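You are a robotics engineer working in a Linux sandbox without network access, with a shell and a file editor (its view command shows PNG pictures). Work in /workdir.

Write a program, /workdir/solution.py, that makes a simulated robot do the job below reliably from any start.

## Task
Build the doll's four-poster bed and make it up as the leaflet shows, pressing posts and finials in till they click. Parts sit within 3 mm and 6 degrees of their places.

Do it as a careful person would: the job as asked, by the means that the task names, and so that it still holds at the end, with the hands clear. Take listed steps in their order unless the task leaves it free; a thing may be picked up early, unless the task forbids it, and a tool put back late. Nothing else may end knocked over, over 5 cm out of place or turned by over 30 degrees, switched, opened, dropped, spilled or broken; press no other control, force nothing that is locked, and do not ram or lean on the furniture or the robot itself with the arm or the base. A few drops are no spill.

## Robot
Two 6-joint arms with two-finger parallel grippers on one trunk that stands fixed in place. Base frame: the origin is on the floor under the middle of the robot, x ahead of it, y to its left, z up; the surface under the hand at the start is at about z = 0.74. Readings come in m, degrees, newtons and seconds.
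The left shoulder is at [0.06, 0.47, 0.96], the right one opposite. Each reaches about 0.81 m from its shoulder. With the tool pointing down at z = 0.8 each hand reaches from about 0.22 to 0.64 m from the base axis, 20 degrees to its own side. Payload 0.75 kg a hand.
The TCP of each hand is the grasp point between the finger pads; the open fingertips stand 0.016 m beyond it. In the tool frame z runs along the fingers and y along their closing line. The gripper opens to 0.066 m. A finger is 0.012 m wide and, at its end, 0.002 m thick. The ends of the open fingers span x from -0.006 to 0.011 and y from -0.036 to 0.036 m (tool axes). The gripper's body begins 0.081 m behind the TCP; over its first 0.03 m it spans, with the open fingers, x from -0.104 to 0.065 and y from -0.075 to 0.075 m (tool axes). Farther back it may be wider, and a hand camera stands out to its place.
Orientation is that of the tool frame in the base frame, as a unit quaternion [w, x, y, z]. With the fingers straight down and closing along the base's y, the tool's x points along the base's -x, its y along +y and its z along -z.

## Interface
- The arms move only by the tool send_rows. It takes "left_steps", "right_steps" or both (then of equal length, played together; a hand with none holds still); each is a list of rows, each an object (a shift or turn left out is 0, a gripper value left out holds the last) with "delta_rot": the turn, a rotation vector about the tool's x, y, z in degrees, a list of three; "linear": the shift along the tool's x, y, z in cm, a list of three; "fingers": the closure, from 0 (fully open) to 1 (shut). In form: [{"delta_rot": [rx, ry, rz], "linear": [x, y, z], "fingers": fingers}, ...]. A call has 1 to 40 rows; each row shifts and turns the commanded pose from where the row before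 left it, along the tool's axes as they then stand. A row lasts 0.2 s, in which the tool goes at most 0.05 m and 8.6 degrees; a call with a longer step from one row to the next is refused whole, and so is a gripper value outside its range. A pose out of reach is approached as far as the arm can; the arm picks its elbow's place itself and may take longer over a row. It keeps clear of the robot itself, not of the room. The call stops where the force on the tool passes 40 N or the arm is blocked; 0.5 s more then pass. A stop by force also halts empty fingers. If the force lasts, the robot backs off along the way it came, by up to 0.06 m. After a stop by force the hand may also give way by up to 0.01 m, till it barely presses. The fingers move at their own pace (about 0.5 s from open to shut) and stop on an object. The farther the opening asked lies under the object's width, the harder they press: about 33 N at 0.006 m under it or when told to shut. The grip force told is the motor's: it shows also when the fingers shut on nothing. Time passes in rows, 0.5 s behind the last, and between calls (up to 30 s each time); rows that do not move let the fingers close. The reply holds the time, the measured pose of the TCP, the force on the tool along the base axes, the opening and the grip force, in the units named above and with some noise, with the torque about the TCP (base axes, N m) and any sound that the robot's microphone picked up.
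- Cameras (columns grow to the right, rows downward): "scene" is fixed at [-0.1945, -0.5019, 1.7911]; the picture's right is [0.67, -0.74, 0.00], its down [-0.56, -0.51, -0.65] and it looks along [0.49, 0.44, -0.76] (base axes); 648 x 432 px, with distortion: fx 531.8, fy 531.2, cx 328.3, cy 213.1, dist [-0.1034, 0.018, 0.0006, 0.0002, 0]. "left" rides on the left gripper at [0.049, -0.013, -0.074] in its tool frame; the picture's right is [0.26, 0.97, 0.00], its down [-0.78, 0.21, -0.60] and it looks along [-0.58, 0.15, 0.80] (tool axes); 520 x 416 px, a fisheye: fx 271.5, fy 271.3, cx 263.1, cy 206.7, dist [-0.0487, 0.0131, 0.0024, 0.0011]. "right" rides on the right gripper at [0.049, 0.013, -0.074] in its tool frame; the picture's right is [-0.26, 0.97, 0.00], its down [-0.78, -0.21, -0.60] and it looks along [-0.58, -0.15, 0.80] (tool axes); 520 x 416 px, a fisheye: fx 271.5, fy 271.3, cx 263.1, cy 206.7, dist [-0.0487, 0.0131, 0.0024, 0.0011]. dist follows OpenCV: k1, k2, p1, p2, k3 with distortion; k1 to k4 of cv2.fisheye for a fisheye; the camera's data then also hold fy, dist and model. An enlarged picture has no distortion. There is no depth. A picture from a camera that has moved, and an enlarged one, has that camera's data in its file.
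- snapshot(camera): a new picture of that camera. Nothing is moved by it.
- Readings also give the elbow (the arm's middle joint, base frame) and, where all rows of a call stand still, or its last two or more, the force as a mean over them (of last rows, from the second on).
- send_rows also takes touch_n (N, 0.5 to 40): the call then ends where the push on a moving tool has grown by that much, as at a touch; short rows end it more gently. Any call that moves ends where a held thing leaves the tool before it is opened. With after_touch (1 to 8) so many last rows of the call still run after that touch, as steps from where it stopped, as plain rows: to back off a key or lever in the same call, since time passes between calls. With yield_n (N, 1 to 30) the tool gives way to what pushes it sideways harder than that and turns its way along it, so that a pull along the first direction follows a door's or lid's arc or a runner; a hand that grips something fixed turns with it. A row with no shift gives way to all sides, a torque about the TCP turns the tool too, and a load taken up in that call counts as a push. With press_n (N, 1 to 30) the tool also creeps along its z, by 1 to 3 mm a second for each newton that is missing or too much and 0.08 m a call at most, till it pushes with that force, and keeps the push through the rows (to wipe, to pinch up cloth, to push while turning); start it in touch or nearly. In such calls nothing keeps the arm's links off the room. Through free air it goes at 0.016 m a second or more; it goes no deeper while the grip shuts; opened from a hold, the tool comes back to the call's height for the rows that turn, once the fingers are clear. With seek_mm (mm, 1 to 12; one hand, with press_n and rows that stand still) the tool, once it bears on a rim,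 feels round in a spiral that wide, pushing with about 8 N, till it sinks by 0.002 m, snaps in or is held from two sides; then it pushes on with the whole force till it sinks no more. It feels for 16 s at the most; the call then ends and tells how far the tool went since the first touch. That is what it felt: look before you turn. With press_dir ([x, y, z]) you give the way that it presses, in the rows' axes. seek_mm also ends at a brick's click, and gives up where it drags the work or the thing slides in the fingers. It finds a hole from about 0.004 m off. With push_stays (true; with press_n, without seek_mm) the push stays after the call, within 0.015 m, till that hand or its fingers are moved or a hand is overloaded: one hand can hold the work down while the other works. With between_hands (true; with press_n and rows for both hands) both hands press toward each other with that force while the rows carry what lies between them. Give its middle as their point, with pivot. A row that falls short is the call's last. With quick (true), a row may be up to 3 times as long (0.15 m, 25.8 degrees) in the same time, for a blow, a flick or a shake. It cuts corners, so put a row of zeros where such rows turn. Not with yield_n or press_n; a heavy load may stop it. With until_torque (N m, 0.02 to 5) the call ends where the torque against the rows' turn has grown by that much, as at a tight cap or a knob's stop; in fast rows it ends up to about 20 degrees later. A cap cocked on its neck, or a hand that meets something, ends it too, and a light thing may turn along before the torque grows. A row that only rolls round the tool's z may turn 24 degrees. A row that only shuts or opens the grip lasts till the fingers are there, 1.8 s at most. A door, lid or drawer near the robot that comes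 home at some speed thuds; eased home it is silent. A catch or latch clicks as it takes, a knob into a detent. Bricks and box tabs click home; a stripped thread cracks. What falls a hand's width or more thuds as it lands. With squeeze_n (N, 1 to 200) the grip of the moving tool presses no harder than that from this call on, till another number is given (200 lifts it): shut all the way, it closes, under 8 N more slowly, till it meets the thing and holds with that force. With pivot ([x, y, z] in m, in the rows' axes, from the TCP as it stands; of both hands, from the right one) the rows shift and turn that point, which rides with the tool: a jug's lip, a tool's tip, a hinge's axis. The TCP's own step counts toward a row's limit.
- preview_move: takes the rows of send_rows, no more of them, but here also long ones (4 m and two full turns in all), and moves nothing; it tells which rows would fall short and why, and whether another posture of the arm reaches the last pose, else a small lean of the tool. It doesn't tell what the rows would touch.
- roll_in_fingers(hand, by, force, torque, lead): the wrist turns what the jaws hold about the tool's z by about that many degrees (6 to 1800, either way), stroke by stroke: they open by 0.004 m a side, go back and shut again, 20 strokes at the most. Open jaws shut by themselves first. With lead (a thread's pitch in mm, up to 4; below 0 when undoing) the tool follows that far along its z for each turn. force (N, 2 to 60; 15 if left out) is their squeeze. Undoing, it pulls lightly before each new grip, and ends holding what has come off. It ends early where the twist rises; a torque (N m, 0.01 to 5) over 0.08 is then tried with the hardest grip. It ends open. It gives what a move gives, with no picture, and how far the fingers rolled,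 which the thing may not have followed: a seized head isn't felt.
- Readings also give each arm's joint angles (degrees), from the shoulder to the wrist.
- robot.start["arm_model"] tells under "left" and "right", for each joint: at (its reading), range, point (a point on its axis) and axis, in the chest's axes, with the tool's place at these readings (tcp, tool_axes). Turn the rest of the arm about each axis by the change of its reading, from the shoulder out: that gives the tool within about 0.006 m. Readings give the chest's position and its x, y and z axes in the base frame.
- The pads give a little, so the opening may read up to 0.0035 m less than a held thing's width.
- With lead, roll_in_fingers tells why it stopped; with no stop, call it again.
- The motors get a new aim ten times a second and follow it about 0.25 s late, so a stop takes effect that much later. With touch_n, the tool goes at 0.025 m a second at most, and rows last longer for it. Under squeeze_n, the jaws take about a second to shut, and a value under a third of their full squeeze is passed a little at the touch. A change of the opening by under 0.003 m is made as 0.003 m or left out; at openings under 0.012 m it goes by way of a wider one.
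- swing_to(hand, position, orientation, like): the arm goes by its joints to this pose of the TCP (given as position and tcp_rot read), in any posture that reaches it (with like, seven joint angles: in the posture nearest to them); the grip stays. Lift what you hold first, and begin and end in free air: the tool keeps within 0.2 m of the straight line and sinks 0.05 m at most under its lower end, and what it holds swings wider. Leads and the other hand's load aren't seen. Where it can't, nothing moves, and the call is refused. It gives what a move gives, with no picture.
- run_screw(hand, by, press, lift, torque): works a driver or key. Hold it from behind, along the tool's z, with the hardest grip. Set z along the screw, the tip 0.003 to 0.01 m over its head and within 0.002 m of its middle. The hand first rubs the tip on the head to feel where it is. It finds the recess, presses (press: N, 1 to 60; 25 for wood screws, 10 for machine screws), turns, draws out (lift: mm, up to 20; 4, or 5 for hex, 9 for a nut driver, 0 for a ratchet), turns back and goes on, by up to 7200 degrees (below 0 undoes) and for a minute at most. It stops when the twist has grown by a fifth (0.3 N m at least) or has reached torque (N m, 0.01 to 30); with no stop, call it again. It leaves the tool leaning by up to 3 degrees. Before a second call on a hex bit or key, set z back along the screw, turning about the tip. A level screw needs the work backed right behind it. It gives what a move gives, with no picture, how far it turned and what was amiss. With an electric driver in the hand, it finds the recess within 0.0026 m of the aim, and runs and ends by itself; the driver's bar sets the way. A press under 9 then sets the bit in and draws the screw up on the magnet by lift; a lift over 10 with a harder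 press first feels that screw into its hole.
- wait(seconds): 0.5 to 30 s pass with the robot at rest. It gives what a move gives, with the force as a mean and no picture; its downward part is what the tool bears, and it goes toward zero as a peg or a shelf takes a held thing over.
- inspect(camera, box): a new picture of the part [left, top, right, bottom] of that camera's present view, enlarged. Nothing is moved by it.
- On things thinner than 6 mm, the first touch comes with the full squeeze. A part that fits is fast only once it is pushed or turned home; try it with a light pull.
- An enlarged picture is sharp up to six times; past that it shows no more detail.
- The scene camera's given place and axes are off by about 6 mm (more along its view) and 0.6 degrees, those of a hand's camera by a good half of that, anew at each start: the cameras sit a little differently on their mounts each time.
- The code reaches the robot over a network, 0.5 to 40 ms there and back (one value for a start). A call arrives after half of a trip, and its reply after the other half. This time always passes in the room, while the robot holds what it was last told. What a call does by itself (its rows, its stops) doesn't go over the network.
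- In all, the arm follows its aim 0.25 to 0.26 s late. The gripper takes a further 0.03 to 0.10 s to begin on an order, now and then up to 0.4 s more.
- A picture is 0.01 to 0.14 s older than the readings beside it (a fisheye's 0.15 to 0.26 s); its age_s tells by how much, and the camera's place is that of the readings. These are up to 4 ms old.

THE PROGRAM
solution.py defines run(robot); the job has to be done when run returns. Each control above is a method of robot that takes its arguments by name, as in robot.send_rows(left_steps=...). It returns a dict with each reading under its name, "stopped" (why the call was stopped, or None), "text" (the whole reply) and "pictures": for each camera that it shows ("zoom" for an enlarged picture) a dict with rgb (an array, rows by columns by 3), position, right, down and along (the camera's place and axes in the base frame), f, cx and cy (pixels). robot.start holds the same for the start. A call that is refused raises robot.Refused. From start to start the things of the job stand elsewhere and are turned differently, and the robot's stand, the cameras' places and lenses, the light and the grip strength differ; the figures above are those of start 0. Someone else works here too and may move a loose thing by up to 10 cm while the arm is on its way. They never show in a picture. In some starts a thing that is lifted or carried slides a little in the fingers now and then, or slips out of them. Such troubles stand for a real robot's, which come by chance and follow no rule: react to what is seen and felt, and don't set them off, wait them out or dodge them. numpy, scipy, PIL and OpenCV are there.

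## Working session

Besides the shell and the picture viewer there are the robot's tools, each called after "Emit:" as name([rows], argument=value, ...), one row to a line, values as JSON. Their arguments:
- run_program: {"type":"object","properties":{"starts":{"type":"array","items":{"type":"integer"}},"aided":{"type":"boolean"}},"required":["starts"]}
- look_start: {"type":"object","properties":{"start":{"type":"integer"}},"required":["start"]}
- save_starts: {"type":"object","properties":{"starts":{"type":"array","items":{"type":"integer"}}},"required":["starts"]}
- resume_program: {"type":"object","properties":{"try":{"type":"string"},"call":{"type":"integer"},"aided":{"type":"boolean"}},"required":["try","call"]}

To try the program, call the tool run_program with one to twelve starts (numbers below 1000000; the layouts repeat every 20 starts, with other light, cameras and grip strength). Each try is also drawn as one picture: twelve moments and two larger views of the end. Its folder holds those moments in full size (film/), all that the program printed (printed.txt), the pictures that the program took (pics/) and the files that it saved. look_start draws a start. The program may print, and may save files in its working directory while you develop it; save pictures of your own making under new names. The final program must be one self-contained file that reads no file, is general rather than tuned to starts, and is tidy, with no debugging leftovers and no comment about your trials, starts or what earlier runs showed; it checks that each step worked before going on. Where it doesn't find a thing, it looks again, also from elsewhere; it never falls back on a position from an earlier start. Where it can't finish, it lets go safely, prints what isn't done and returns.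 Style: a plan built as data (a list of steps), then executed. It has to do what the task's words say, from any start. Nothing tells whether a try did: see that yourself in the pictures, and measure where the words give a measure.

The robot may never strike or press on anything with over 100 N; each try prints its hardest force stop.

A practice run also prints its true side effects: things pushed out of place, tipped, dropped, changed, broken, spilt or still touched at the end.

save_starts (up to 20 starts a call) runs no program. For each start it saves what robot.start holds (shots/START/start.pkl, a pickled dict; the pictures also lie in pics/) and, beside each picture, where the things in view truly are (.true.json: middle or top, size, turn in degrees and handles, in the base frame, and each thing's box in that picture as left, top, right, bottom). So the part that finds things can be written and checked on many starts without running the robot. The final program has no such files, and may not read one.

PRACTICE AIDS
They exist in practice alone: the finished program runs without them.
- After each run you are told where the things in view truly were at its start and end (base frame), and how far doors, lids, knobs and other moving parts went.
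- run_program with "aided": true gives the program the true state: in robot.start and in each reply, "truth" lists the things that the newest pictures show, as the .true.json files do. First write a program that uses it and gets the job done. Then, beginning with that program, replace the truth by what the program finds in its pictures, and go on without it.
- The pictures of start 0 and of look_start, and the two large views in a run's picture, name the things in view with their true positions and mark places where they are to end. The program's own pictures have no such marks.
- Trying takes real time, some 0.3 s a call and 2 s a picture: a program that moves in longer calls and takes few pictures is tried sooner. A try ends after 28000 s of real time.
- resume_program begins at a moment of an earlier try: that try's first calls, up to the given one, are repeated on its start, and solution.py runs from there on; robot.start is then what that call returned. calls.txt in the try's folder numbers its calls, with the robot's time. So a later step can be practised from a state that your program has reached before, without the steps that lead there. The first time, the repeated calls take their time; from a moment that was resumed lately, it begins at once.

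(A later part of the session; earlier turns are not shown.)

Emit:
run_program(starts=[100,101,102,103,104,107,108,109,111,112,114,117], aided=true)

```text
start 100: the program ran to its end; ended at 1800 s after 995 calls; force stops 0; side effects: none; picture: runs/035_start100/film.png
truly, at the start (base frame, m): linen trundle middle [0.392, 0.094, 0.758], turned 71.0 degrees; headboard middle [0.39, 0.255, 0.777], turned -90.0 degrees; footboard middle [0.39, -0.115, 0.766], turned -90.0 degrees; striped mattress middle [0.555, 0.458, 0.758], turned -99.0 degrees; patchwork quilt middle [0.657, 0.339, 0.753], turned 158.0 degrees; bed pillow middle [0.427, 0.258, 0.755], turned -12.0 degrees; canopy frame middle [0.487, -0.133, 0.757], turned -105.0 degrees; bed post middle [0.595, -0.095, 0.808], turned -90.0 degrees; bed post middle [0.595, -0.153, 0.808], turned -90.0 degrees; bed post middle [0.595, -0.211, 0.808], turned -90.0 degrees; bed post middle [0.595, -0.269, 0.808], turned -90.0 degrees; brass finial middle [0.332, 0.303, 0.748], turned -167.0 degrees; brass finial middle [0.467, 0.417, 0.755], turned -20.0 degrees; brass finial middle [0.456, -0.021, 0.755], turned 33.0 degrees; brass finial middle [0.309, -0.235, 0.746], turned 125.0 degrees; grey project board middle [0.5, 0.07, 0.751], turned -90.0 degrees
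truly, at the end (base frame, m): linen trundle middle [0.56, 0.071, 0.776], turned -90.0 degrees; headboard middle [0.572, 0.139, 0.815], turned 180.0 degrees; footboard middle [0.571, 0.004, 0.804], turned 180.0 degrees; striped mattress middle [0.573, 0.073, 0.797], turned 89.0 degrees; patchwork quilt middle [0.572, 0.055, 0.81], turned 90.0 degrees; bed pillow middle [0.572, 0.116, 0.812], turned 90.0 degrees; canopy frame middle [0.571, 0.072, 0.906], turned -91.0 degrees; bed post middle [0.607, 0.004, 0.847], turned -35.0 degrees; bed post middle [0.608, 0.14, 0.847], turned -58.0 degrees; bed post middle [0.535, 0.004, 0.847], turned -43.0 degrees; bed post middle [0.536, 0.14, 0.847], turned 1.0 degrees; brass finial middle [0.608, 0.14, 0.92], turned 118.0 degrees; brass finial middle [0.535, 0.004, 0.92], turned -122.0 degrees; brass finial middle [0.607, 0.004, 0.92], turned 113.0 degrees; brass finial middle [0.536, 0.14, 0.92], turned -62.0 degrees
Trouble: the post has slid in the fingers.
Trouble: the canopy has slipped out of the fingers.
Trouble: the finial is not where it was.
Trouble: the finial has slipped out of the fingers.
ALL DONE

start 101: the program ran to its end; ended at 1200 s after 552 calls; force stops 0; side effects: none; picture: runs/035_start101/film.png
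truly, at the start (base frame, m): linen trundle middle [0.334, 0.065, 0.758], turned 4.0 degrees; headboard middle [0.34, 0.205, 0.777], turned -90.0 degrees; footboard middle [0.34, -0.165, 0.766], turned -90.0 degrees; striped mattress middle [0.449, 0.213, 0.758], turned -5.0 degrees; patchwork quilt middle [0.573, 0.326, 0.753], turned -23.0 degrees; bed pillow middle [0.283, 0.302, 0.753], turned -65.0 degrees; canopy frame middle [0.44, -0.21, 0.757], turned -90.0 degrees; bed post middle [0.545, -0.145, 0.808], turned -90.0 degrees; bed post middle [0.545, -0.203, 0.808], turned -90.0 degrees; bed post middle [0.545, -0.261, 0.808], turned -90.0 degrees; bed post middle [0.545, -0.319, 0.808], turned -90.0 degrees; brass finial middle [0.56, 0.161, 0.755], turned 71.0 degrees; brass finial middle [0.278, 0.154, 0.746], turned 175.0 degrees; brass finial middle [0.367, -0.296, 0.755], turned 178.0 degrees; brass finial middle [0.363, -0.258, 0.755], turned -26.0 degrees; grey project board middle [0.45, 0.02, 0.751], turned -90.0 degrees
truly, at the end (base frame, m): linen trundle middle [0.515, 0.019, 0.776], turned -90.0 degrees; headboard middle [0.527, 0.088, 0.815], turned -180.0 degrees; footboard middle [0.44, -0.117, 0.751], turned 17.0 degrees; striped mattress middle [0.449, 0.213, 0.758], turned -5.0 degrees; patchwork quilt middle [0.573, 0.326, 0.753], turned -23.0 degrees; bed pillow middle [0.283, 0.302, 0.753], turned -65.0 degrees; canopy frame middle [0.44, -0.211, 0.757], turned -90.0 degrees; bed post middle [0.545, -0.145, 0.808], turned -90.0 degrees; bed post middle [0.545, -0.203, 0.808], turned -90.0 degrees; bed post middle [0.545, -0.261, 0.808], turned -90.0 degrees; bed post middle [0.545, -0.319, 0.808], turned -90.0 degrees; brass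 finial middle [0.562, 0.161, 0.755], turned -17.0 degrees; brass finial middle [0.278, 0.154, 0.746], turned 175.0 degrees; brass finial middle [0.367, -0.3, 0.755], turned -92.0 degrees; brass finial middle [0.365, -0.255, 0.755], turned 63.0 degrees; grey project board middle [0.45, 0.02, 0.751], turned -90.0 degrees
Trouble: the footboard has slipped out of the fingers.
Trouble: the footboard cannot be taken the right way.
Trouble: the footboard cannot be taken the right way.
Trouble: the footboard cannot be taken the right way.
Trouble: the footboard cannot be taken the right way.
Trouble: the footboard cannot be taken the right way.
LATE 3 footboard

start 102: the program ran to its end; ended at 1246 s after 619 calls; force stops 0; side effects: none; picture: runs/035_start102/film.png
truly, at the start (base frame, m): linen trundle middle [0.346, -0.042, 0.758], turned -153.0 degrees; headboard middle [0.34, 0.155, 0.777], turned -90.0 degrees; footboard middle [0.34, -0.215, 0.766], turned -90.0 degrees; striped mattress middle [0.393, 0.203, 0.758], turned 88.0 degrees; patchwork quilt middle [0.519, 0.359, 0.753], turned 87.0 degrees; bed pillow middle [0.393, 0.303, 0.755], turned -171.0 degrees; canopy frame middle [0.44, -0.26, 0.757], turned -90.0 degrees; bed post middle [0.545, -0.195, 0.808], turned -90.0 degrees; bed post middle [0.545, -0.253, 0.808], turned -90.0 degrees; bed post middle [0.545, -0.311, 0.808], turned -90.0 degrees; bed post middle [0.545, -0.369, 0.808], turned -90.0 degrees; brass finial middle [0.275, 0.18, 0.746], turned -173.0 degrees; brass finial middle [0.566, 0.153, 0.755], turned -105.0 degrees; brass finial middle [0.518, -0.261, 0.755], turned 60.0 degrees; brass finial middle [0.357, -0.385, 0.755], turned 127.0 degrees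; grey project board middle [0.45, -0.03, 0.751], turned -90.0 degrees
truly, at the end (base frame, m): linen trundle middle [0.512, -0.029, 0.776], turned -90.0 degrees; headboard middle [0.524, 0.038, 0.815], turned -180.0 degrees; footboard middle [0.329, -0.157, 0.751], turned -8.0 degrees; striped mattress middle [0.393, 0.203, 0.758], turned 88.0 degrees; patchwork quilt middle [0.519, 0.359, 0.753], turned 87.0 degrees; bed pillow middle [0.393, 0.303, 0.755], turned -171.0 degrees; canopy frame middle [0.442, -0.261, 0.757], turned -91.0 degrees; bed post middle [0.545, -0.195, 0.808], turned -90.0 degrees; bed post middle [0.545, -0.253, 0.808], turned -90.0 degrees; bed post middle [0.545, -0.311, 0.808], turned -90.0 degrees; bed post middle [0.545, -0.369, 0.808], turned -90.0 degrees; brass finial middle [0.275, 0.18, 0.746], turned -173.0 degrees; brass finial middle [0.567, 0.153, 0.755], turned -15.0 degrees; brass finial middle [0.522, -0.263, 0.755], turned -30.0 degrees; brass finial middle [0.36, -0.383, 0.755], turned 38.0 degrees; grey project board middle [0.45, -0.03, 0.751], turned -90.0 degrees
Trouble: the trundle has slipped out of the fingers.
Trouble: the footboard has slipped out of the fingers.
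Trouble: the footboard cannot be taken the right way.
Trouble: the footboard cannot be taken the right way.
Trouble: the footboard cannot be taken the right way.
Trouble: the footboard cannot be taken the right way.
Trouble: the footboard cannot be taken the right way.
LATE 3 footboard

start 103: the program ran to its end; ended at 1262 s after 589 calls; force stops 0; side effects: none; picture: runs/035_start103/film.png
truly, at the start (base frame, m): linen trundle middle [0.314, 0.056, 0.758], turned 178.0 degrees; headboard middle [0.34, 0.205, 0.777], turned -90.0 degrees; footboard middle [0.34, -0.165, 0.766], turned -90.0 degrees; striped mattress middle [0.478, 0.33, 0.758], turned -101.0 degrees; patchwork quilt middle [0.445, 0.195, 0.753], turned 163.0 degrees; bed pillow middle [0.598, 0.309, 0.755], turned 115.0 degrees; canopy frame middle [0.44, -0.21, 0.757], turned -90.0 degrees; bed post middle [0.545, -0.145, 0.808], turned -90.0 degrees; bed post middle [0.545, -0.203, 0.808], turned -90.0 degrees; bed post middle [0.545, -0.261, 0.808], turned -90.0 degrees; bed post middle [0.545, -0.319, 0.808], turned -90.0 degrees; brass finial middle [0.344, 0.385, 0.755], turned -108.0 degrees; brass finial middle [0.399, 0.014, 0.755], turned 131.0 degrees; brass finial middle [0.512, -0.303, 0.755], turned 75.0 degrees; brass finial middle [0.379, -0.347, 0.755], turned 100.0 degrees; grey project board middle [0.45, 0.02, 0.751], turned -90.0 degrees
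truly, at the end (base frame, m): linen trundle middle [0.514, 0.02, 0.776], turned -90.0 degrees; headboard middle [0.525, 0.088, 0.815], turned 180.0 degrees; footboard middle [0.351, -0.109, 0.751], turned 12.0 degrees; striped mattress middle [0.478, 0.33, 0.758], turned -101.0 degrees; patchwork quilt middle [0.445, 0.195, 0.753], turned 163.0 degrees; bed pillow middle [0.598, 0.309, 0.755], turned 115.0 degrees; canopy frame middle [0.443, -0.21, 0.757], turned -92.0 degrees; bed post middle [0.545, -0.145, 0.808], turned -90.0 degrees; bed post middle [0.545, -0.203, 0.808], turned -90.0 degrees; bed post middle [0.545, -0.261, 0.808], turned -90.0 degrees; bed post middle [0.545, -0.319, 0.808], turned -90.0 degrees; brass finial middle [0.345, 0.385, 0.755], turned -19.0 degrees; brass finial middle [0.4, 0.014, 0.755], turned 40.0 degrees; brass finial middle [0.516, -0.304, 0.755], turned -15.0 degrees; brass finial middle [0.382, -0.346, 0.755], turned 10.0 degrees; grey project board middle [0.45, 0.02, 0.751], turned -90.0 degrees
Trouble: the trundle has slipped out of the fingers.
Trouble: the footboard has slipped out of the fingers.
Trouble: the footboard cannot be taken the right way.
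Trouble: the footboard cannot be taken the right way.
Trouble: the footboard cannot be taken the right way.
Trouble: the footboard cannot be taken the right way.
Trouble: the footboard cannot be taken the right way.
LATE 3 footboard

start 104: the program ran to its end; ended at 1912 s after 1083 calls; force stops 0; side effects: none; picture: runs/035_start104/film.png
truly, at the start (base frame, m): linen trundle middle [0.403, 0.048, 0.758], turned -170.0 degrees; headboard middle [0.39, 0.205, 0.777], turned -90.0 degrees; footboard middle [0.39, -0.165, 0.766], turned -90.0 degrees; striped mattress middle [0.47, 0.225, 0.758], turned -90.0 degrees; patchwork quilt middle [0.663, 0.311, 0.753], turned 14.0 degrees; bed pillow middle [0.338, 0.256, 0.755], turned -111.0 degrees; canopy frame middle [0.49, -0.21, 0.757], turned -90.0 degrees; bed post middle [0.595, -0.145, 0.808], turned -90.0 degrees; bed post middle [0.595, -0.203, 0.808], turned -90.0 degrees; bed post middle [0.595, -0.261, 0.808], turned -90.0 degrees; bed post middle [0.595, -0.319, 0.808], turned -90.0 degrees; brass finial middle [0.415, 0.403, 0.755], turned 115.0 degrees; brass finial middle [0.535, 0.343, 0.755], turned 0.0 degrees; brass finial middle [0.377, -0.118, 0.755], turned -149.0 degrees; brass finial middle [0.409, -0.248, 0.755], turned -103.0 degrees; grey project board middle [0.5, 0.02, 0.751], turned -90.0 degrees
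truly, at the end (base frame, m): linen trundle middle [0.565, 0.02, 0.776], turned -90.0 degrees; headboard middle [0.576, 0.088, 0.815], turned -180.0 degrees; footboard middle [0.576, -0.048, 0.804], turned -180.0 degrees; striped mattress middle [0.577, 0.02, 0.797], turned -89.0 degrees; patchwork quilt middle [0.575, 0.004, 0.81], turned -89.0 degrees; bed pillow middle [0.577, 0.064, 0.812], turned 91.0 degrees; canopy frame middle [0.576, 0.02, 0.906], turned -90.0 degrees; bed post middle [0.612, -0.048, 0.847], turned -56.0 degrees; bed post middle [0.611, 0.088, 0.847], turned -172.0 degrees; bed post middle [0.54, -0.048, 0.847], turned -43.0 degrees; bed post middle [0.539, 0.088, 0.847], turned 35.0 degrees; brass finial middle [0.612, 0.088, 0.92], turned 94.0 degrees; brass finial middle [0.54, 0.088, 0.92], turned -178.0 degrees; brass finial middle [0.541, -0.048, 0.92], turned -73.0 degrees; brass finial middle [0.613, -0.048, 0.92], turned -96.0 degrees
Trouble: the trundle has slipped out of the fingers.
Trouble: the pillow has slipped out of the fingers.
Trouble: the post has slipped out of the fingers.
Trouble: the finial has slipped out of the fingers.
ALL DONE

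start 107: the program ran to its end; ended at 1898 s after 1113 calls; force stops 0; side effects: none; picture: runs/035_start107/film.png
truly, at the start (base frame, m): linen trundle middle [0.347, -0.08, 0.758], turned -90.0 degrees; headboard middle [0.34, 0.105, 0.777], turned -90.0 degrees; footboard middle [0.34, -0.265, 0.766], turned -90.0 degrees; striped mattress middle [0.42, 0.125, 0.758], turned -90.0 degrees; patchwork quilt middle [0.474, 0.246, 0.753], turned -24.0 degrees; bed pillow middle [0.298, 0.058, 0.755], turned 170.0 degrees; canopy frame middle [0.447, -0.29, 0.757], turned -84.0 degrees; bed post middle [0.545, -0.245, 0.808], turned -90.0 degrees; bed post middle [0.545, -0.303, 0.808], turned -90.0 degrees; bed post middle [0.545, -0.361, 0.808], turned -90.0 degrees; bed post middle [0.545, -0.419, 0.808], turned -90.0 degrees; brass finial middle [0.528, 0.17, 0.755], turned 163.0 degrees; brass finial middle [0.517, -0.448, 0.755], turned 136.0 degrees; grey project board middle [0.45, -0.08, 0.751], turned -90.0 degrees; bed frame middle [0.504, -0.08, 0.774], turned -90.0 degrees
truly, at the end (base frame, m): linen trundle middle [0.513, -0.079, 0.776], turned -90.0 degrees; headboard middle [0.524, -0.01, 0.815], turned -180.0 degrees; footboard middle [0.525, -0.148, 0.804], turned -180.0 degrees; striped mattress middle [0.525, -0.08, 0.797], turned -90.0 degrees; patchwork quilt middle [0.525, -0.096, 0.81], turned -90.0 degrees; bed pillow middle [0.524, -0.035, 0.812], turned -90.0 degrees; canopy frame middle [0.524, -0.079, 0.906], turned 90.0 degrees; bed post middle [0.561, -0.148, 0.847], turned -74.0 degrees; bed post middle [0.56, -0.012, 0.847], turned -33.0 degrees; bed post middle [0.489, -0.148, 0.847],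 turned -57.0 degrees; bed post middle [0.488, -0.012, 0.847], turned 0.0 degrees; brass finial middle [0.56, -0.011, 0.92], turned 131.0 degrees; brass finial middle [0.56, -0.147, 0.92], turned -73.0 degrees; brass finial middle [0.488, -0.011, 0.92], turned 161.0 degrees; brass finial middle [0.488, -0.147, 0.92], turned -110.0 degrees
Trouble: the mattress has slid in the fingers.
Trouble: the pillow has slipped out of the fingers.
Trouble: the quilt has slipped out of the fingers.
Trouble: the post does not go in.
Trouble: the canopy has slid in the fingers.
Trouble: the finial has slipped out of the fingers.
ALL DONE

start 108: the program ran to its end; ended at 1289 s after 537 calls; force stops 0; side effects: none; picture: runs/035_start108/film.png
truly, at the start (base frame, m): linen trundle middle [0.397, 0.02, 0.758], turned -90.0 degrees; headboard middle [0.39, 0.205, 0.777], turned -90.0 degrees; footboard middle [0.39, -0.165, 0.766], turned -90.0 degrees; striped mattress middle [0.472, 0.296, 0.758], turned 69.0 degrees; patchwork quilt middle [0.628, 0.2, 0.753], turned -90.0 degrees; bed pillow middle [0.347, 0.113, 0.755], turned -99.0 degrees; canopy frame middle [0.498, -0.242, 0.757], turned -63.0 degrees; bed post middle [0.595, -0.145, 0.808], turned -90.0 degrees; bed post middle [0.595, -0.203, 0.808], turned -90.0 degrees; bed post middle [0.595, -0.261, 0.808], turned -90.0 degrees; bed post middle [0.595, -0.319, 0.808], turned -90.0 degrees; brass finial middle [0.546, 0.316, 0.755], turned 104.0 degrees; brass finial middle [0.414, 0.101, 0.755], turned -117.0 degrees; brass finial middle [0.36, -0.22, 0.755], turned -53.0 degrees; brass finial middle [0.328, -0.112, 0.746], turned -118.0 degrees; grey project board middle [0.5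, 0.02, 0.751], turned -90.0 degrees
truly, at the end (base frame, m): linen trundle middle [0.564, 0.021, 0.776], turned -90.0 degrees; headboard middle [0.575, 0.088, 0.815], turned -180.0 degrees; footboard middle [0.575, -0.048, 0.804], turned 180.0 degrees; striped mattress middle [0.576, 0.02, 0.797], turned -90.0 degrees; patchwork quilt middle [0.628, 0.2, 0.753], turned -90.0 degrees; bed pillow middle [0.347, 0.113, 0.755], turned -99.0 degrees; canopy frame middle [0.498, -0.242, 0.757], turned -63.0 degrees; bed post middle [0.595, -0.145, 0.808], turned -90.0 degrees; bed post middle [0.595, -0.203, 0.808], turned -90.0 degrees; bed post middle [0.595, -0.261, 0.808], turned -90.0 degrees; bed post middle [0.595, -0.319, 0.808], turned -90.0 degrees; brass finial middle [0.548, 0.316, 0.755], turned 17.0 degrees; brass finial middle [0.415, 0.101, 0.755], turned -30.0 degrees; brass finial middle [0.363, -0.217, 0.755], turned 35.0 degrees; brass finial middle [0.328, -0.112, 0.746], turned -118.0 degrees
Trouble: the trundle has slipped out of the fingers.
Trouble: the mattress has slipped out of the fingers.
Trouble: the pillow is not where it was.
Trouble: the pillow is not in the fingers.
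Trouble: the pillow is not in the fingers.
Trouble: the pillow is not where it was.
Trouble: the pillow is not in the fingers.
Trouble: the pillow is not in the fingers.
Trouble: the pillow is not in the fingers.
Trouble: no grip brings the pillow to its place.
Trouble: no grip brings the pillow to its place.
Trouble: no grip brings the pillow to its place.
FAILED 5 pillow

start 109: the program ran to its end; ended at 526 s after 269 calls; force stops 0; side effects: none; picture: runs/035_start109/film.png
truly, at the start (base frame, m): linen trundle middle [0.338, 0.075, 0.758], turned -100.0 degrees; headboard middle [0.34, 0.205, 0.777], turned -90.0 degrees; footboard middle [0.34, -0.165, 0.766], turned -90.0 degrees; striped mattress middle [0.407, 0.234, 0.758], turned -109.0 degrees; patchwork quilt middle [0.493, 0.394, 0.753], turned 123.0 degrees; bed pillow middle [0.38, 0.375, 0.755], turned -106.0 degrees; canopy frame middle [0.435, -0.32, 0.757], turned 53.0 degrees; bed post middle [0.545, -0.145, 0.808], turned -90.0 degrees; bed post middle [0.545, -0.203, 0.808], turned -90.0 degrees; bed post middle [0.545, -0.261, 0.808], turned -90.0 degrees; bed post middle [0.545, -0.319, 0.808], turned -90.0 degrees; brass finial middle [0.574, 0.297, 0.755], turned 11.0 degrees; brass finial middle [0.558, 0.386, 0.755], turned 18.0 degrees; brass finial middle [0.581, -0.315, 0.755], turned -178.0 degrees; brass finial middle [0.314, -0.171, 0.755], turned 131.0 degrees; grey project board middle [0.45, 0.02, 0.751], turned -90.0 degrees
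truly, at the end (base frame, m): linen trundle middle [0.514, 0.02, 0.776], turned -90.0 degrees; headboard middle [0.526, 0.086, 0.815], turned 0.0 degrees; footboard middle [0.533, -0.122, 0.758], turned 33.0 degrees; striped mattress middle [0.407, 0.234, 0.758], turned -109.0 degrees; patchwork quilt middle [0.493, 0.394, 0.753], turned 123.0 degrees; bed pillow middle [0.38, 0.375, 0.755], turned -106.0 degrees; canopy frame middle [0.435, -0.32, 0.757], turned 53.0 degrees; bed post middle [0.546, -0.145, 0.808], turned -95.0 degrees; bed post middle [0.545, -0.203, 0.808], turned -90.0 degrees; bed post middle [0.545, -0.261, 0.808], turned -90.0 degrees; bed post middle [0.545, -0.319, 0.808], turned -90.0 degrees; brass finial middle [0.574, 0.296, 0.755], turned -79.0 degrees; brass finial middle [0.558, 0.385, 0.755], turned -71.0 degrees; brass finial middle [0.581, -0.311, 0.755], turned 93.0 degrees; brass finial middle [0.317, -0.169, 0.755], turned 42.0 degrees
Trouble: the trundle is not where it was.
Trouble: the headboard has slipped out of the fingers.
Trouble: the footboard has slipped out of the fingers.
Trouble: no grip brings the footboard to its place.
Trouble: no grip brings the footboard to its place.
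Trouble: no grip brings the footboard to its place.
Trouble: no grip brings the footboard to its place.
Trouble: no grip brings the footboard to its place.
Trouble: no grip brings the footboard to its place.
Trouble: no grip brings the footboard to its place.
Trouble: no grip brings the footboard to its place.
Trouble: no grip brings the footboard to its place.
FAILED 3 footboard

start 111: the program ran to its end; ended at 775 s after 414 calls; force stops 0; side effects: none; picture: runs/035_start111/film.png
truly, at the start (base frame, m): linen trundle middle [0.399, 0.031, 0.758], turned -58.0 degrees; headboard middle [0.39, 0.255, 0.777], turned -90.0 degrees; footboard middle [0.39, -0.115, 0.766], turned -90.0 degrees; striped mattress middle [0.453, 0.31, 0.758], turned 109.0 degrees; patchwork quilt middle [0.6, 0.239, 0.753], turned -14.0 degrees; bed pillow middle [0.402, 0.19, 0.755], turned -15.0 degrees; canopy frame middle [0.49, -0.16, 0.757], turned -90.0 degrees; bed post middle [0.595, -0.095, 0.808], turned -90.0 degrees; bed post middle [0.595, -0.153, 0.808], turned -90.0 degrees; bed post middle [0.595, -0.211, 0.808], turned -90.0 degrees; bed post middle [0.595, -0.269, 0.808], turned -90.0 degrees; brass finial middle [0.589, 0.426, 0.755], turned -74.0 degrees; brass finial middle [0.406, 0.454, 0.755], turned 58.0 degrees; brass finial middle [0.644, -0.131, 0.755], turned -124.0 degrees; brass finial middle [0.557, -0.313, 0.755], turned -29.0 degrees; grey project board middle [0.5, 0.07, 0.751], turned -90.0 degrees
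truly, at the end (base frame, m): linen trundle middle [0.563, 0.07, 0.776], turned -90.0 degrees; headboard middle [0.574, 0.138, 0.815], turned 180.0 degrees; footboard middle [0.576, 0.003, 0.804], turned 0.0 degrees; striped mattress middle [0.574, 0.069, 0.797], turned -90.0 degrees; patchwork quilt middle [0.575, 0.054, 0.81], turned -90.0 degrees; bed pillow middle [0.574, 0.114, 0.812], turned 90.0 degrees; canopy frame middle [0.49, -0.16, 0.757], turned -90.0 degrees; bed post middle [0.663, -0.06, 0.754], turned -83.0 degrees; bed post middle [0.595, -0.153, 0.808], turned -90.0 degrees; bed post middle [0.595, -0.211, 0.808], turned -90.0 degrees; bed post middle [0.595, -0.269, 0.808], turned -90.0 degrees; brass finial middle [0.407, 0.453, 0.755], turned -31.0 degrees; brass finial middle [0.647, -0.133, 0.755], turned -35.0 degrees; brass finial middle [0.559, -0.31, 0.755], turned 61.0 degrees
Trouble: the quilt has slipped out of the fingers.
Trouble: the post has slipped out of the fingers.
Trouble: no grip brings the post to its place.
Trouble: no grip brings the post to its place.
Trouble: no grip brings the post to its place.
Trouble: no grip brings the post to its place.
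Trouble: no grip brings the post to its place.
Trouble: no grip brings the post to its place.
Trouble: no grip brings the post to its place.
Trouble: no grip brings the post to its place.
Trouble: no grip brings the post to its place.
FAILED 7 post

start 112: the program ran to its end; ended at 1784 s after 1017 calls; force stops 0; side effects: none; picture: runs/035_start112/film.png
truly, at the start (base frame, m): linen trundle middle [0.321, -0.018, 0.758], turned -105.0 degrees; headboard middle [0.34, 0.205, 0.777], turned -90.0 degrees; footboard middle [0.34, -0.165, 0.766], turned -90.0 degrees; striped mattress middle [0.407, 0.278, 0.758], turned -74.0 degrees; patchwork quilt middle [0.545, 0.34, 0.753], turned 9.0 degrees; bed pillow middle [0.377, 0.382, 0.755], turned -24.0 degrees; canopy frame middle [0.455, -0.269, 0.757], turned -99.0 degrees; bed post middle [0.545, -0.145, 0.808], turned -90.0 degrees; bed post middle [0.545, -0.203, 0.808], turned -90.0 degrees; bed post middle [0.545, -0.261, 0.808], turned -90.0 degrees; bed post middle [0.545, -0.319, 0.808], turned -90.0 degrees; brass finial middle [0.533, 0.404, 0.755], turned 54.0 degrees; brass finial middle [0.293, 0.183, 0.755], turned -70.0 degrees; brass finial middle [0.596, -0.375, 0.75], turned -64.0 degrees; brass finial middle [0.456, -0.163, 0.755], turned 3.0 degrees; grey project board middle [0.45, 0.02, 0.751], turned -90.0 degrees
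truly, at the end (base frame, m): linen trundle middle [0.514, 0.019, 0.776], turned -90.0 degrees; headboard middle [0.526, 0.085, 0.815], turned -180.0 degrees; footboard middle [0.527, -0.049, 0.804], turned 0.0 degrees; striped mattress middle [0.526, 0.02, 0.797], turned -90.0 degrees; patchwork quilt middle [0.526, 0.002, 0.81], turned -90.0 degrees; bed pillow middle [0.525, 0.061, 0.812], turned -90.0 degrees; canopy frame middle [0.525, 0.02, 0.906], turned -90.0 degrees; bed post middle [0.562, -0.049, 0.847], turned -62.0 degrees; bed post middle [0.562, 0.087, 0.847], turned -30.0 degrees; bed post middle [0.49, -0.049, 0.847], turned 179.0 degrees; bed post middle [0.49, 0.087, 0.847], turned 177.0 degrees; brass finial middle [0.561, 0.088, 0.92], turned 82.0 degrees; brass finial middle [0.49, -0.049, 0.92], turned 161.0 degrees; brass finial middle [0.489, 0.087, 0.92], turned -122.0 degrees; brass finial middle [0.562, -0.048, 0.92], turned 12.0 degrees
Trouble: the pillow has slipped out of the fingers.
Trouble: the post has slipped out of the fingers.
Trouble: the finial has slipped out of the fingers.
ALL DONE

start 114: the program ran to its end; ended at 1867 s after 954 calls; force stops 0; side effects: none; picture: runs/035_start114/film.png
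truly, at the start (base frame, m): linen trundle middle [0.383, 0.022, 0.758], turned 150.0 degrees; headboard middle [0.39, 0.255, 0.777], turned -90.0 degrees; footboard middle [0.39, -0.115, 0.766], turned -90.0 degrees; striped mattress middle [0.498, 0.459, 0.758], turned -176.0 degrees; patchwork quilt middle [0.567, 0.328, 0.753], turned 26.0 degrees; bed pillow middle [0.596, 0.431, 0.755], turned -137.0 degrees; canopy frame middle [0.521, -0.333, 0.754], turned -94.0 degrees; bed post middle [0.595, -0.095, 0.808], turned -90.0 degrees; bed post middle [0.595, -0.153, 0.808], turned -90.0 degrees; bed post middle [0.595, -0.211, 0.808], turned -90.0 degrees; bed post middle [0.595, -0.269, 0.808], turned -90.0 degrees; brass finial middle [0.413, 0.319, 0.755], turned 72.0 degrees; brass finial middle [0.42, 0.248, 0.755], turned -107.0 degrees; brass finial middle [0.643, -0.174, 0.755], turned 123.0 degrees; brass finial middle [0.355, -0.229, 0.755], turned -109.0 degrees; grey project board middle [0.5, 0.07, 0.751], turned -90.0 degrees
truly, at the end (base frame, m): linen trundle middle [0.565, 0.07, 0.776], turned -90.0 degrees; headboard middle [0.575, 0.139, 0.815], turned -180.0 degrees; footboard middle [0.576, 0.002, 0.804], turned -180.0 degrees; striped mattress middle [0.576, 0.071, 0.797], turned 92.0 degrees; patchwork quilt middle [0.576, 0.054, 0.81], turned -90.0 degrees; bed pillow middle [0.575, 0.114, 0.812], turned 90.0 degrees; canopy frame middle [0.521, -0.333, 0.754], turned -94.0 degrees; bed post middle [0.612, 0.003, 0.847], turned -39.0 degrees; bed post middle [0.611, 0.139, 0.847], turned -144.0 degrees; bed post middle [0.54, 0.002, 0.847], turned -44.0 degrees; bed post middle [0.673, -0.109, 0.746], turned 2.0 degrees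; brass finial middle [0.415, 0.319, 0.755], turned 17.0 degrees; brass finial middle [0.423, 0.246, 0.755], turned -33.0 degrees; brass finial middle [0.648, -0.169, 0.755], turned 49.0 degrees; brass finial middle [0.358, -0.231, 0.755], turned -35.0 degrees
Trouble: the mattress has slipped out of the fingers.
Trouble: the mattress is not where it was.
Trouble: the mattress has slid in the fingers.
Trouble: the post has slipped out of the fingers.
Trouble: no grip brings the post to its place.
Trouble: no grip brings the post to its place.
Trouble: no grip brings the post to its place.
Trouble: no grip brings the post to its place.
Trouble: no grip brings the post to its place.
Trouble: no grip brings the post to its place.
Trouble: no grip brings the post to its place.
Trouble: no grip brings the post to its place.
Trouble: no grip brings the post to its place.
FAILED 10 post

start 117: the program ran to its end; ended at 1094 s after 553 calls; force stops 0; side effects: none; picture: runs/035_start117/film.png
truly, at the start (base frame, m): linen trundle middle [0.325, 0.098, 0.758], turned -148.0 degrees; headboard middle [0.34, 0.205, 0.777], turned -90.0 degrees; footboard middle [0.34, -0.165, 0.766], turned -90.0 degrees; striped mattress middle [0.409, 0.407, 0.758], turned -75.0 degrees; patchwork quilt middle [0.437, 0.241, 0.753], turned 70.0 degrees; bed pillow middle [0.489, 0.339, 0.755], turned -141.0 degrees; canopy frame middle [0.447, -0.268, 0.757], turned 88.0 degrees; bed post middle [0.545, -0.145, 0.808], turned -90.0 degrees; bed post middle [0.545, -0.203, 0.808], turned -90.0 degrees; bed post middle [0.545, -0.261, 0.808], turned -90.0 degrees; bed post middle [0.545, -0.319, 0.808], turned -90.0 degrees; brass finial middle [0.277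, 0.303, 0.746], turned -176.0 degrees; brass finial middle [0.557, 0.332, 0.755], turned 138.0 degrees; brass finial middle [0.572, -0.152, 0.755], turned 162.0 degrees; brass finial middle [0.324, -0.063, 0.755], turned -75.0 degrees; grey project board middle [0.45, 0.02, 0.751], turned -90.0 degrees
truly, at the end (base frame, m): linen trundle middle [0.513, 0.019, 0.776], turned -90.0 degrees; headboard middle [0.526, 0.089, 0.815], turned -180.0 degrees; footboard middle [0.386, -0.174, 0.751], turned 32.0 degrees; striped mattress middle [0.409, 0.407, 0.758], turned -75.0 degrees; patchwork quilt middle [0.437, 0.241, 0.753], turned 70.0 degrees; bed pillow middle [0.489, 0.339, 0.755], turned -141.0 degrees; canopy frame middle [0.447, -0.268, 0.757], turned 88.0 degrees; bed post middle [0.545, -0.145, 0.808], turned -90.0 degrees; bed post middle [0.545, -0.203, 0.808], turned -90.0 degrees; bed post middle [0.545, -0.261, 0.808], turned -90.0 degrees; bed post middle [0.545, -0.319, 0.808], turned -90.0 degrees; brass finial middle [0.277, 0.303, 0.746], turned -176.0 degrees; brass finial middle [0.558, 0.333, 0.755], turned 56.0 degrees; brass finial middle [0.573, -0.148, 0.755], turned 75.0 degrees; brass finial middle [0.328, -0.062, 0.755], turned 7.0 degrees; grey project board middle [0.45, 0.02, 0.751], turned -90.0 degrees
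Trouble: the footboard has slipped out of the fingers.
Trouble: the footboard cannot be taken the right way.
Trouble: the footboard cannot be taken the right way.
Trouble: the footboard cannot be taken the right way.
Trouble: the footboard cannot be taken the right way.
Trouble: the footboard cannot be taken the right way.
LATE 3 footboard
```

```bash
cd /workdir; cat src/i_plan.py
```

```text
# ---------------------------------------------------------------- choosing grips and postures
Grips = collections.namedtuple("Grips", "poses widths costs fits")


def pinches(anchors, closing, width, tilts, depth=None, floor=None, leans=(0,), cost=0.0):
    """Grips at these points of a part (mm), closing along that axis and tilted from straight down about it.

    The fingertips reach `depth` past the point, or down to the height `floor`.
    """
    for anchor, tilt, lean, flip in itertools.product(anchors, tilts, leans, SIDES):
        R = turn(closing, tilt) @ np.c_[np.cross(flip * closing, -Z), flip * closing, -Z] @ turn(X, lean)
        drop = 5 * abs(R[2, 0]) + width / 2 * abs(R[2, 1])
        past = depth if floor is None else min((anchor[2] - floor - drop) / -R[2, 2], 10)
        yield frame((anchor + past * R[:, 2]) * MM - R @ TIP, R), width * MM, cost + abs(lean) / 6 + abs(tilt) / 300


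def lying(rest, grips):
    """Grips that were given for a part as it lies in this pose, in the part's own frame."""
    return [(inv(rest) @ pose, width, cost) for pose, width, cost in grips]


def grip_choices(kind):
    flat, steep = range(-50, 51, 10), range(-75, 76, 15)
    if kind == "trundle":
        for a in SIDES:
            yield from pinches([(x, 47.75 * a, 11) for x in (-5, 8, 20)], Y, 2.9, flat, floor=4)
        yield from pinches([(-37.3, 0, 9.3)], Y, 10, range(-60, 51, 10), floor=2)
    elif kind in PANEL_HOLDERS:
        top = SHAPES[kind][0].points[:, 2].max() / MM
        yield from pinches([(0, 0, top - 9)], X, 4, steep, depth=5)
        yield from pinches([(0, y, top - 12) for y in (-14, 14)], X, 4, steep, depth=4, cost=0.3)
        yield from pinches([(0, y, top - 10) for y in (-21, 21)], X, 4, [-75, -65, -55, 55, 65, 75], depth=3, cost=1.2)
        yield from lying(ON_ITS_FACE, pinches([(top - 13, 0, 2)], Y, 53.6, range(-60, 61, 10), floor=0.4, cost=1.5))
    elif kind == "mattress":
        for y in (0, -15, 15, -30, 30):
            yield from pinches([(0, y, 12)], X, 56, flat, floor=7, leans=(0, -5, 5), cost=abs(y) / 40)
        yield from pinches([(0, y, 9) for y in (-25, 0, 25)], X, 56, flat[1::2], floor=2, leans=(-9, 9), cost=0.5)
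    elif kind == "quilt":
        for y in (0, -12, 12, -24, 24):
            yield from pinches([(0, y, 4.5)], X, 56, flat, floor=0.8, cost=abs(y) / 40)
    elif kind == "pillow":
        yield from pinches([(0, 0, 6)], X, 44, range(-60, 61, 10), floor=1.2, leans=(0, -5, 5))
        for a in SIDES:
            yield from pinches([(0, 0, 6)], turn(Z, 22 * a) @ X, 45.7, range(-60, 61, 10), floor=1.2, leans=(0, -5, 5), cost=0.7)
        yield from pinches([(x, 0, 6) for x in (0, -8, 8)], Y, 26, range(-60, 61, 10), floor=1.2, leans=(0, -8, 8))
    elif kind == "canopy":
        yield from pinches([(x, 0, 10) for x in (-12, 0, 12)], Y, 5.8, range(-60, 61, 10), floor=2)
        for a in SIDES:
            yield from pinches([(36 * a, y, 10) for y in (-45, -20, 20, 45)], X, 3.8, flat, floor=2, cost=0.8)
            yield from pinches([(x, 68 * a, 10) for x in (-10, 10)], Y, 3.8, flat, floor=2, cost=1.2)
    elif kind == "post":
        for depth, cost in ((8, 0), (3, 0.6)):
            yield from pinches([(0, 0, z) for z in (88, 74)], Y, 10, range(-50, -101, -10), depth, cost=cost)
        for x, width in ((33, 11.8), (50, 11.6), (73, 10.5)):
            yield from lying(ON_ITS_SIDE, pinches([(x, 0, 6)], Y, width, flat[::2], floor=1.5, cost=1))
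    else:
        for depth in (5, 3.5, 2, 1):
            yield from pinches([(0, 0, 17.5)], Y, 11.8, range(-20, -101, -10), depth, cost=(5 - depth) / 4)
        for x, closing, width, cost in ((17, Y, 11.8, 0.8), (8.5, Y, 10.8, 1.4), (1.2, Y, 6, 2), (13.1, X, 26.3, 1.6)):
            yield from lying(ON_ITS_SIDE, pinches([(x, 0, 6)], closing, width, range(-45, 46, 15), floor=1.5, cost=cost))
        yield from lying(ON_ITS_SIDE, pinches([(17, 0, 6)], Y, 11.8, range(-30, 31, 15), floor=1.5, leans=(-14, 14)))


@functools.cache
def grips_for(kind):
    poses, widths, costs = map(np.array, zip(*grip_choices(kind)))
    part = Obstacles([Body(SHAPES[kind])])

    @functools.cache
    def fits(number):
        """Whether the hand keeps off the part itself, but for the pads."""
        figure = hand_figure("left", poses[number], widths[number] + 4 * MM)
        return part.clear(figure[:2], 0.6 * MM) and part.clear(figure[2:], 5 * MM)

    return Grips(poses, widths, costs, fits)


def stances(poses, width, costs):
    """Poses of the hand on a part that are known to fit it."""
    return Grips(np.array(poses), np.full(len(poses), width), np.array(costs, float), lambda number: True)


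def alike(kind, pose):
    """The poses that a part cannot be told from, as far as they matter for gripping it."""
    spins = KINDS[kind].spins
    if kind in ROUND and abs(pose[2, 2]) > 0.9:
        spins = range(0, 360, 15)
    elif kind in ROUND:
        spins = np.degrees(np.arctan2(-pose[2, 1], -pose[2, 0])) + np.array(spins)
    return [pose @ frame(R=turn(Z, spin)) for spin in spins]


def posture_cost(q):
    """How awkward these joint angles are, a straight elbow most of all; infinite where they leave no room for corrections."""
    room = np.degrees(np.minimum(q - LIMITS[:, 0], LIMITS[:, 1] - q))
    cost = (np.maximum(1 - room / 22, 0) ** 2).sum(-1) * 2.5 + 0.15 * np.abs(q[..., 3]) + 0.04 * np.abs(q[..., 5])
    cost += 0.5 * np.maximum(8 - slack(q), 0) + 0.3 * np.maximum(40 - np.degrees(q[..., 2]), 0)
    return np.where(slack(q) > 4, cost, np.inf)


class Stations:
    """The hand's poses for each pose of a part and each grip, with their costs; these are checked only on demand."""

    def __init__(self, room, arm, part, poses, costs, grips):
        self.arm, self.poses, self.widths = arm, np.array(poses), grips.widths
        self.tools = self.poses[:, None] @ grips.poses
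        q = arm.offsets.rough_joints(self.tools) - arm.offsets.joint_errors(arm.q)
        self.cost = np.reshape(costs, (-1, 1)) + posture_cost(q) + arm.reluctance(q) + np.maximum(-self.tools[..., 2, 0] - 0.2, 0)
        palm = np.concatenate([solid.points for solid in palm_solids(arm.hand)])
        self.cost[(self.tools[..., 2, :3] @ palm.T).min(-1) + self.tools[..., 2, 3] < TABLE_Z * MM] = np.inf
        self.checked = np.zeros(self.cost.shape, bool)
        self.others = room.obstacles(part)

    def check(self, i, n):
        self.checked[i, n] = True
        self.cost[i, n] += crowding(self.arm, self.tools[i, n], self.widths[n], self.others)


def room_to_open(arm, T, width, others):
    """How wide the fingers can open at this pose, on a part of this width: the more the better; None if not at all."""
    for margin, spare in np.array([(11, 2), (8, 1.5), (6, 1), (4.5, 0.5)]) * MM:
        opening = min(width + margin, FULL_OPENING) if width else 0
        fingers = hand_figure(arm.hand, T, opening)[:2]
        if GROUND.clear(fingers, 0.2 * MM) and others.clear(fingers, spare):
            return opening
    return None


def crowding(arm, T, width, others):
    """A cost for how near the hand, shut on the part or open, comes to things at this pose and on its ways there and away."""
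    wide = room_to_open(arm, T, width, others)
    if wide is None or not GROUND.clear([Body(palm_solids(arm.hand), T)], 4 * MM):
        return np.inf
    least = 6 * MM
    for shift, opening in [(0 * Z, wide), (0 * Z, width), (0.025 * Z, width), (-0.018 * T[:3, 2], wide), (-STAND_OFF * T[:3, 2], wide)]:
        q = arm.offsets.joints(shifted(T, shift))
        figure = hand_figure(arm.hand, shifted(T, shift), opening)
        least = others.clearance(figure[:2], least, 0.5 * MM)
        if least < 0.5 * MM or slack(q) < 1:
            return np.inf
        least = others.clearance(figure[2:] + arm.limbs(q), least + 3 * MM, 3.5 * MM) - 3 * MM
    tight = max(1 - (wide - width) / (10 * MM), 0) if width else 0
    return np.inf if least < 0.5 * MM else 1.2 * (1 - least / (6 * MM)) ** 2 + 2 * tight


STAND_OFF = 35 * MM
Transfer = collections.namedtuple("Transfer", "cost arm width start take goal leave")


def cheapest(pairs, grips, limit=np.inf):
    """The best way to carry a part between the stations of one of these pairs, if it costs under the limit."""
    usable = grips.costs.copy()
    for _ in range(1500):
        totals = np.array([usable + a.cost.min(0) + b.cost.min(0) for a, b in pairs])
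        k, n = np.unravel_index(totals.argmin(), totals.shape)
        if not totals[k, n] < limit:
            break
        (a, b), (i, j) = pairs[k], (stations.cost[:, n].argmin() for stations in pairs[k])
        if not grips.fits(n):
            usable[n] = np.inf
        elif not b.checked[j, n]:
            b.check(j, n)
        elif not a.checked[i, n]:
            a.check(i, n)
        else:
            return Transfer(totals[k, n], a.arm, grips.widths[n], a.poses[i], a.tools[i, n], b.poses[j], b.tools[j, n])
    return None


def transfer(room, part, starts, goals, limit=np.inf):
    """The best way to carry a part from one of these (pose, cost) to one of those."""
    grips = grips_for(part.kind)
    pairs = [[Stations(room, arm, part, *zip(*ends), grips) for ends in (starts, goals)] for arm in room.arms]
    return cheapest(pairs, grips, limit)


def station(room, arms, part, goals, grips):
    """The best way for one of these arms to stand on a part in one of these (pose, cost)."""
    way = cheapest([2 * [Stations(room, arm, part, *zip(*goals), grips)] for arm in arms], grips._replace(costs=2 * grips.costs))
    return way and way._replace(cost=way.cost / 2)


def leaving(room, arm, goals):
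    """The best of these (pose, cost) in which an arm can leave its part, as it holds it now."""
    return station(room, [arm], arm.held, goals, stances([inv(arm.held.local)], arm.opening, [0]))


def lay_bys(room, part):
    """Poses on the bare mat, clear of everything, where a part can be put down to take it anew."""
    rest, others, found = KINDS[part.kind].rests[0], room.obstacles(part), []
    for x, y in itertools.product(np.arange(-0.12, 0.13, 0.04), np.arange(-0.32, 0.33, 0.04)):
        for yaw in range(0, 360, 30):
            pose = frame([x, y, 0], turn(Z, yaw)) @ shifted(rest, -apply(rest, part.middle) * [1, 1, 0])
            corners = apply(pose, part.corners)
            low, high = corners.min(0), corners.max(0)
            apart = (np.abs(others.centres - (low + high) / 2) - others.halves - (high - low) / 2)[:, :2].max(1).min()
            if apart > 10 * MM and (np.abs(corners[:, :2]) < BOARD_HALF - 15 * MM).all():
                found.append((pose, max(1 - apart / (30 * MM), 0)))
    return found


def cheapest_each(room, part, poses, others):
    """For each of many poses, roughly what it costs to carry a part between there and one of the others."""
    grips = grips_for(part.kind)
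    return np.min([(Stations(room, arm, part, poses, np.zeros(len(poses)), grips).cost + grips.costs
                    + Stations(room, arm, part, *zip(*others), grips).cost.min(0)).min(1) for arm in room.arms], 0)


def plan(room, part, goals):
    """How to take a part, if at all, and whether that is for one of the goals (pose, cost) or for a lay-by on the way."""
    starts = [(pose, 0) for pose in alike(part.kind, part.pose)]
    direct = transfer(room, part, starts, goals)
    if direct and direct.cost < 4:
        return direct, True
    poses, costs = map(np.array, zip(*lay_bys(room, part)))
    costs = costs + cheapest_each(room, part, poses, starts)
    for _ in range(8):
        onward = transfer(room, part, list(zip(poses, costs)), goals, direct.cost if direct else np.inf)
        if onward is None:
            break
        first = transfer(room, part, starts, [(pose, 0) for pose in alike(part.kind, onward.start)])
        if first:
            return first, False
        costs[norm((poses - onward.start).reshape(len(poses), -1)) < 0.07] = np.inf
    return direct, True


def fingertip_stances(grips, opening, height):
    """The hand's poses, each moved along x till what is under this height of it just touches the plane x = 0."""
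    poses = []
    for pose in grips:
        tips = np.concatenate([apply(finger.pose, finger.solids[0].wire) for finger in hand_figure("left", pose, opening)[:2]])
        poses.append(shifted(pose, -tips[tips[:, 2] < height, 0].max() * X))
    return poses


def pushes(part):
    """Pushes at the side of a lying part: the frames in which each begins and ends, and the poses that the part goes through.

    A part that lies on the table can also be pushed from above the board.
    """
    floor, radius = part.marks[:, 2].min(), norm((part.marks - part.centre)[:, :2]).max()
    for yaw, offset in itertools.product(range(0, 360, 15), np.linspace(-0.7, 0.7, 9)):
        R = turn(Z, yaw)
        origin = part.centre + R @ [-radius - MM, offset * radius, 0]
        (depth,), _, (normal,), _ = cast([part], origin, R.T[:1])
        if normal @ R[:, 0] < -0.9:
            touch, step, poses = origin + depth * R[:, 0], 10 * MM * R[:, 0], [part.pose]
            touch[2] = max(floor, -MM) if (np.abs(touch - step)[:2] < BOARD_HALF + 3 * MM).all() else floor
            start = frame(touch - 0.8 * step, R)
            for _ in range(5):
                lever = (touch - apply(poses[-1], part.middle)) * [1, 1, 0]
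                swing = np.degrees(np.cross(lever, step)[2] / (lever @ lever + (0.55 * radius) ** 2))
                poses, touch = [*poses, frame(touch + step, turn(Z, swing)) @ shifted(poses[-1], -touch)], touch + step
                yield start, frame(touch, R), poses


def stays_level(part, pose):
    """Whether a part that is pushed to this pose keeps to the mat, or to the table if it lies there."""
    before, after = part.centre[:2], apply(pose, part.middle)[:2]
    if (np.abs(before) < BOARD_HALF).all() or part.centre[2] > -MM:
        return (np.abs(after) < np.maximum(BOARD_HALF - 0.02, np.abs(before))).all()
    return after[0] > min(before[0], -0.15) - 2 * MM and GROUND.clear([Body(part.solids, shifted(pose, 3 * MM * Z))], 0)


def nudging(room, part, needed):
    """A push that makes an awkward part easy to take, and the pose that it leads to; None where none helps."""
    grips, others = grips_for(part.kind), room.obstacles(part)

    def taking(pose):
        way = station(room, room.arms, part, [(like, 0) for like in alike(part.kind, pose)], grips)
        return way.cost if way else np.inf

    limit = 4 if needed else min(taking(part.pose) - 1.5, 4)
    if limit < 3 or part.centre[2] > 12 * MM:
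        return None
    hands = [frame(R=turn(Z, yaw)) @ pose for yaw in range(-90, 91, 30)
             for pose, _, _ in pinches([(0, 0, 5)], Y, 0, range(-45, 1, 15), floor=1.5)]
    tips = stances(fingertip_stances(hands, 0, np.ptp(part.marks[:, 2])), 0, np.zeros(len(hands)))
    options, least = list(pushes(part)), others.clearance([part], 3 * MM) - MM
    ends = [alike(part.kind, poses[-1])[0] for _, _, poses in options]
    costs = np.min([(Stations(room, arm, part, ends, 0, grips).cost + grips.costs).min(1) for arm in room.arms], 0)
    for k in np.argsort(costs + [0.15 * len(poses) for _, _, poses in options])[:300]:
        start, end, poses = options[k]
        if costs[k] < limit and stays_level(part, poses[-1]) and all(others.clear([Body(part.solids, pose)], least) for pose in poses[1:]):
            way = cheapest([[Stations(room, arm, part, [pose], 0, tips) for pose in (start, end)] for arm in room.arms], tips, 5)
            if way and taking(poses[-1]) < limit:
                return way, poses[-1]
    return None
```

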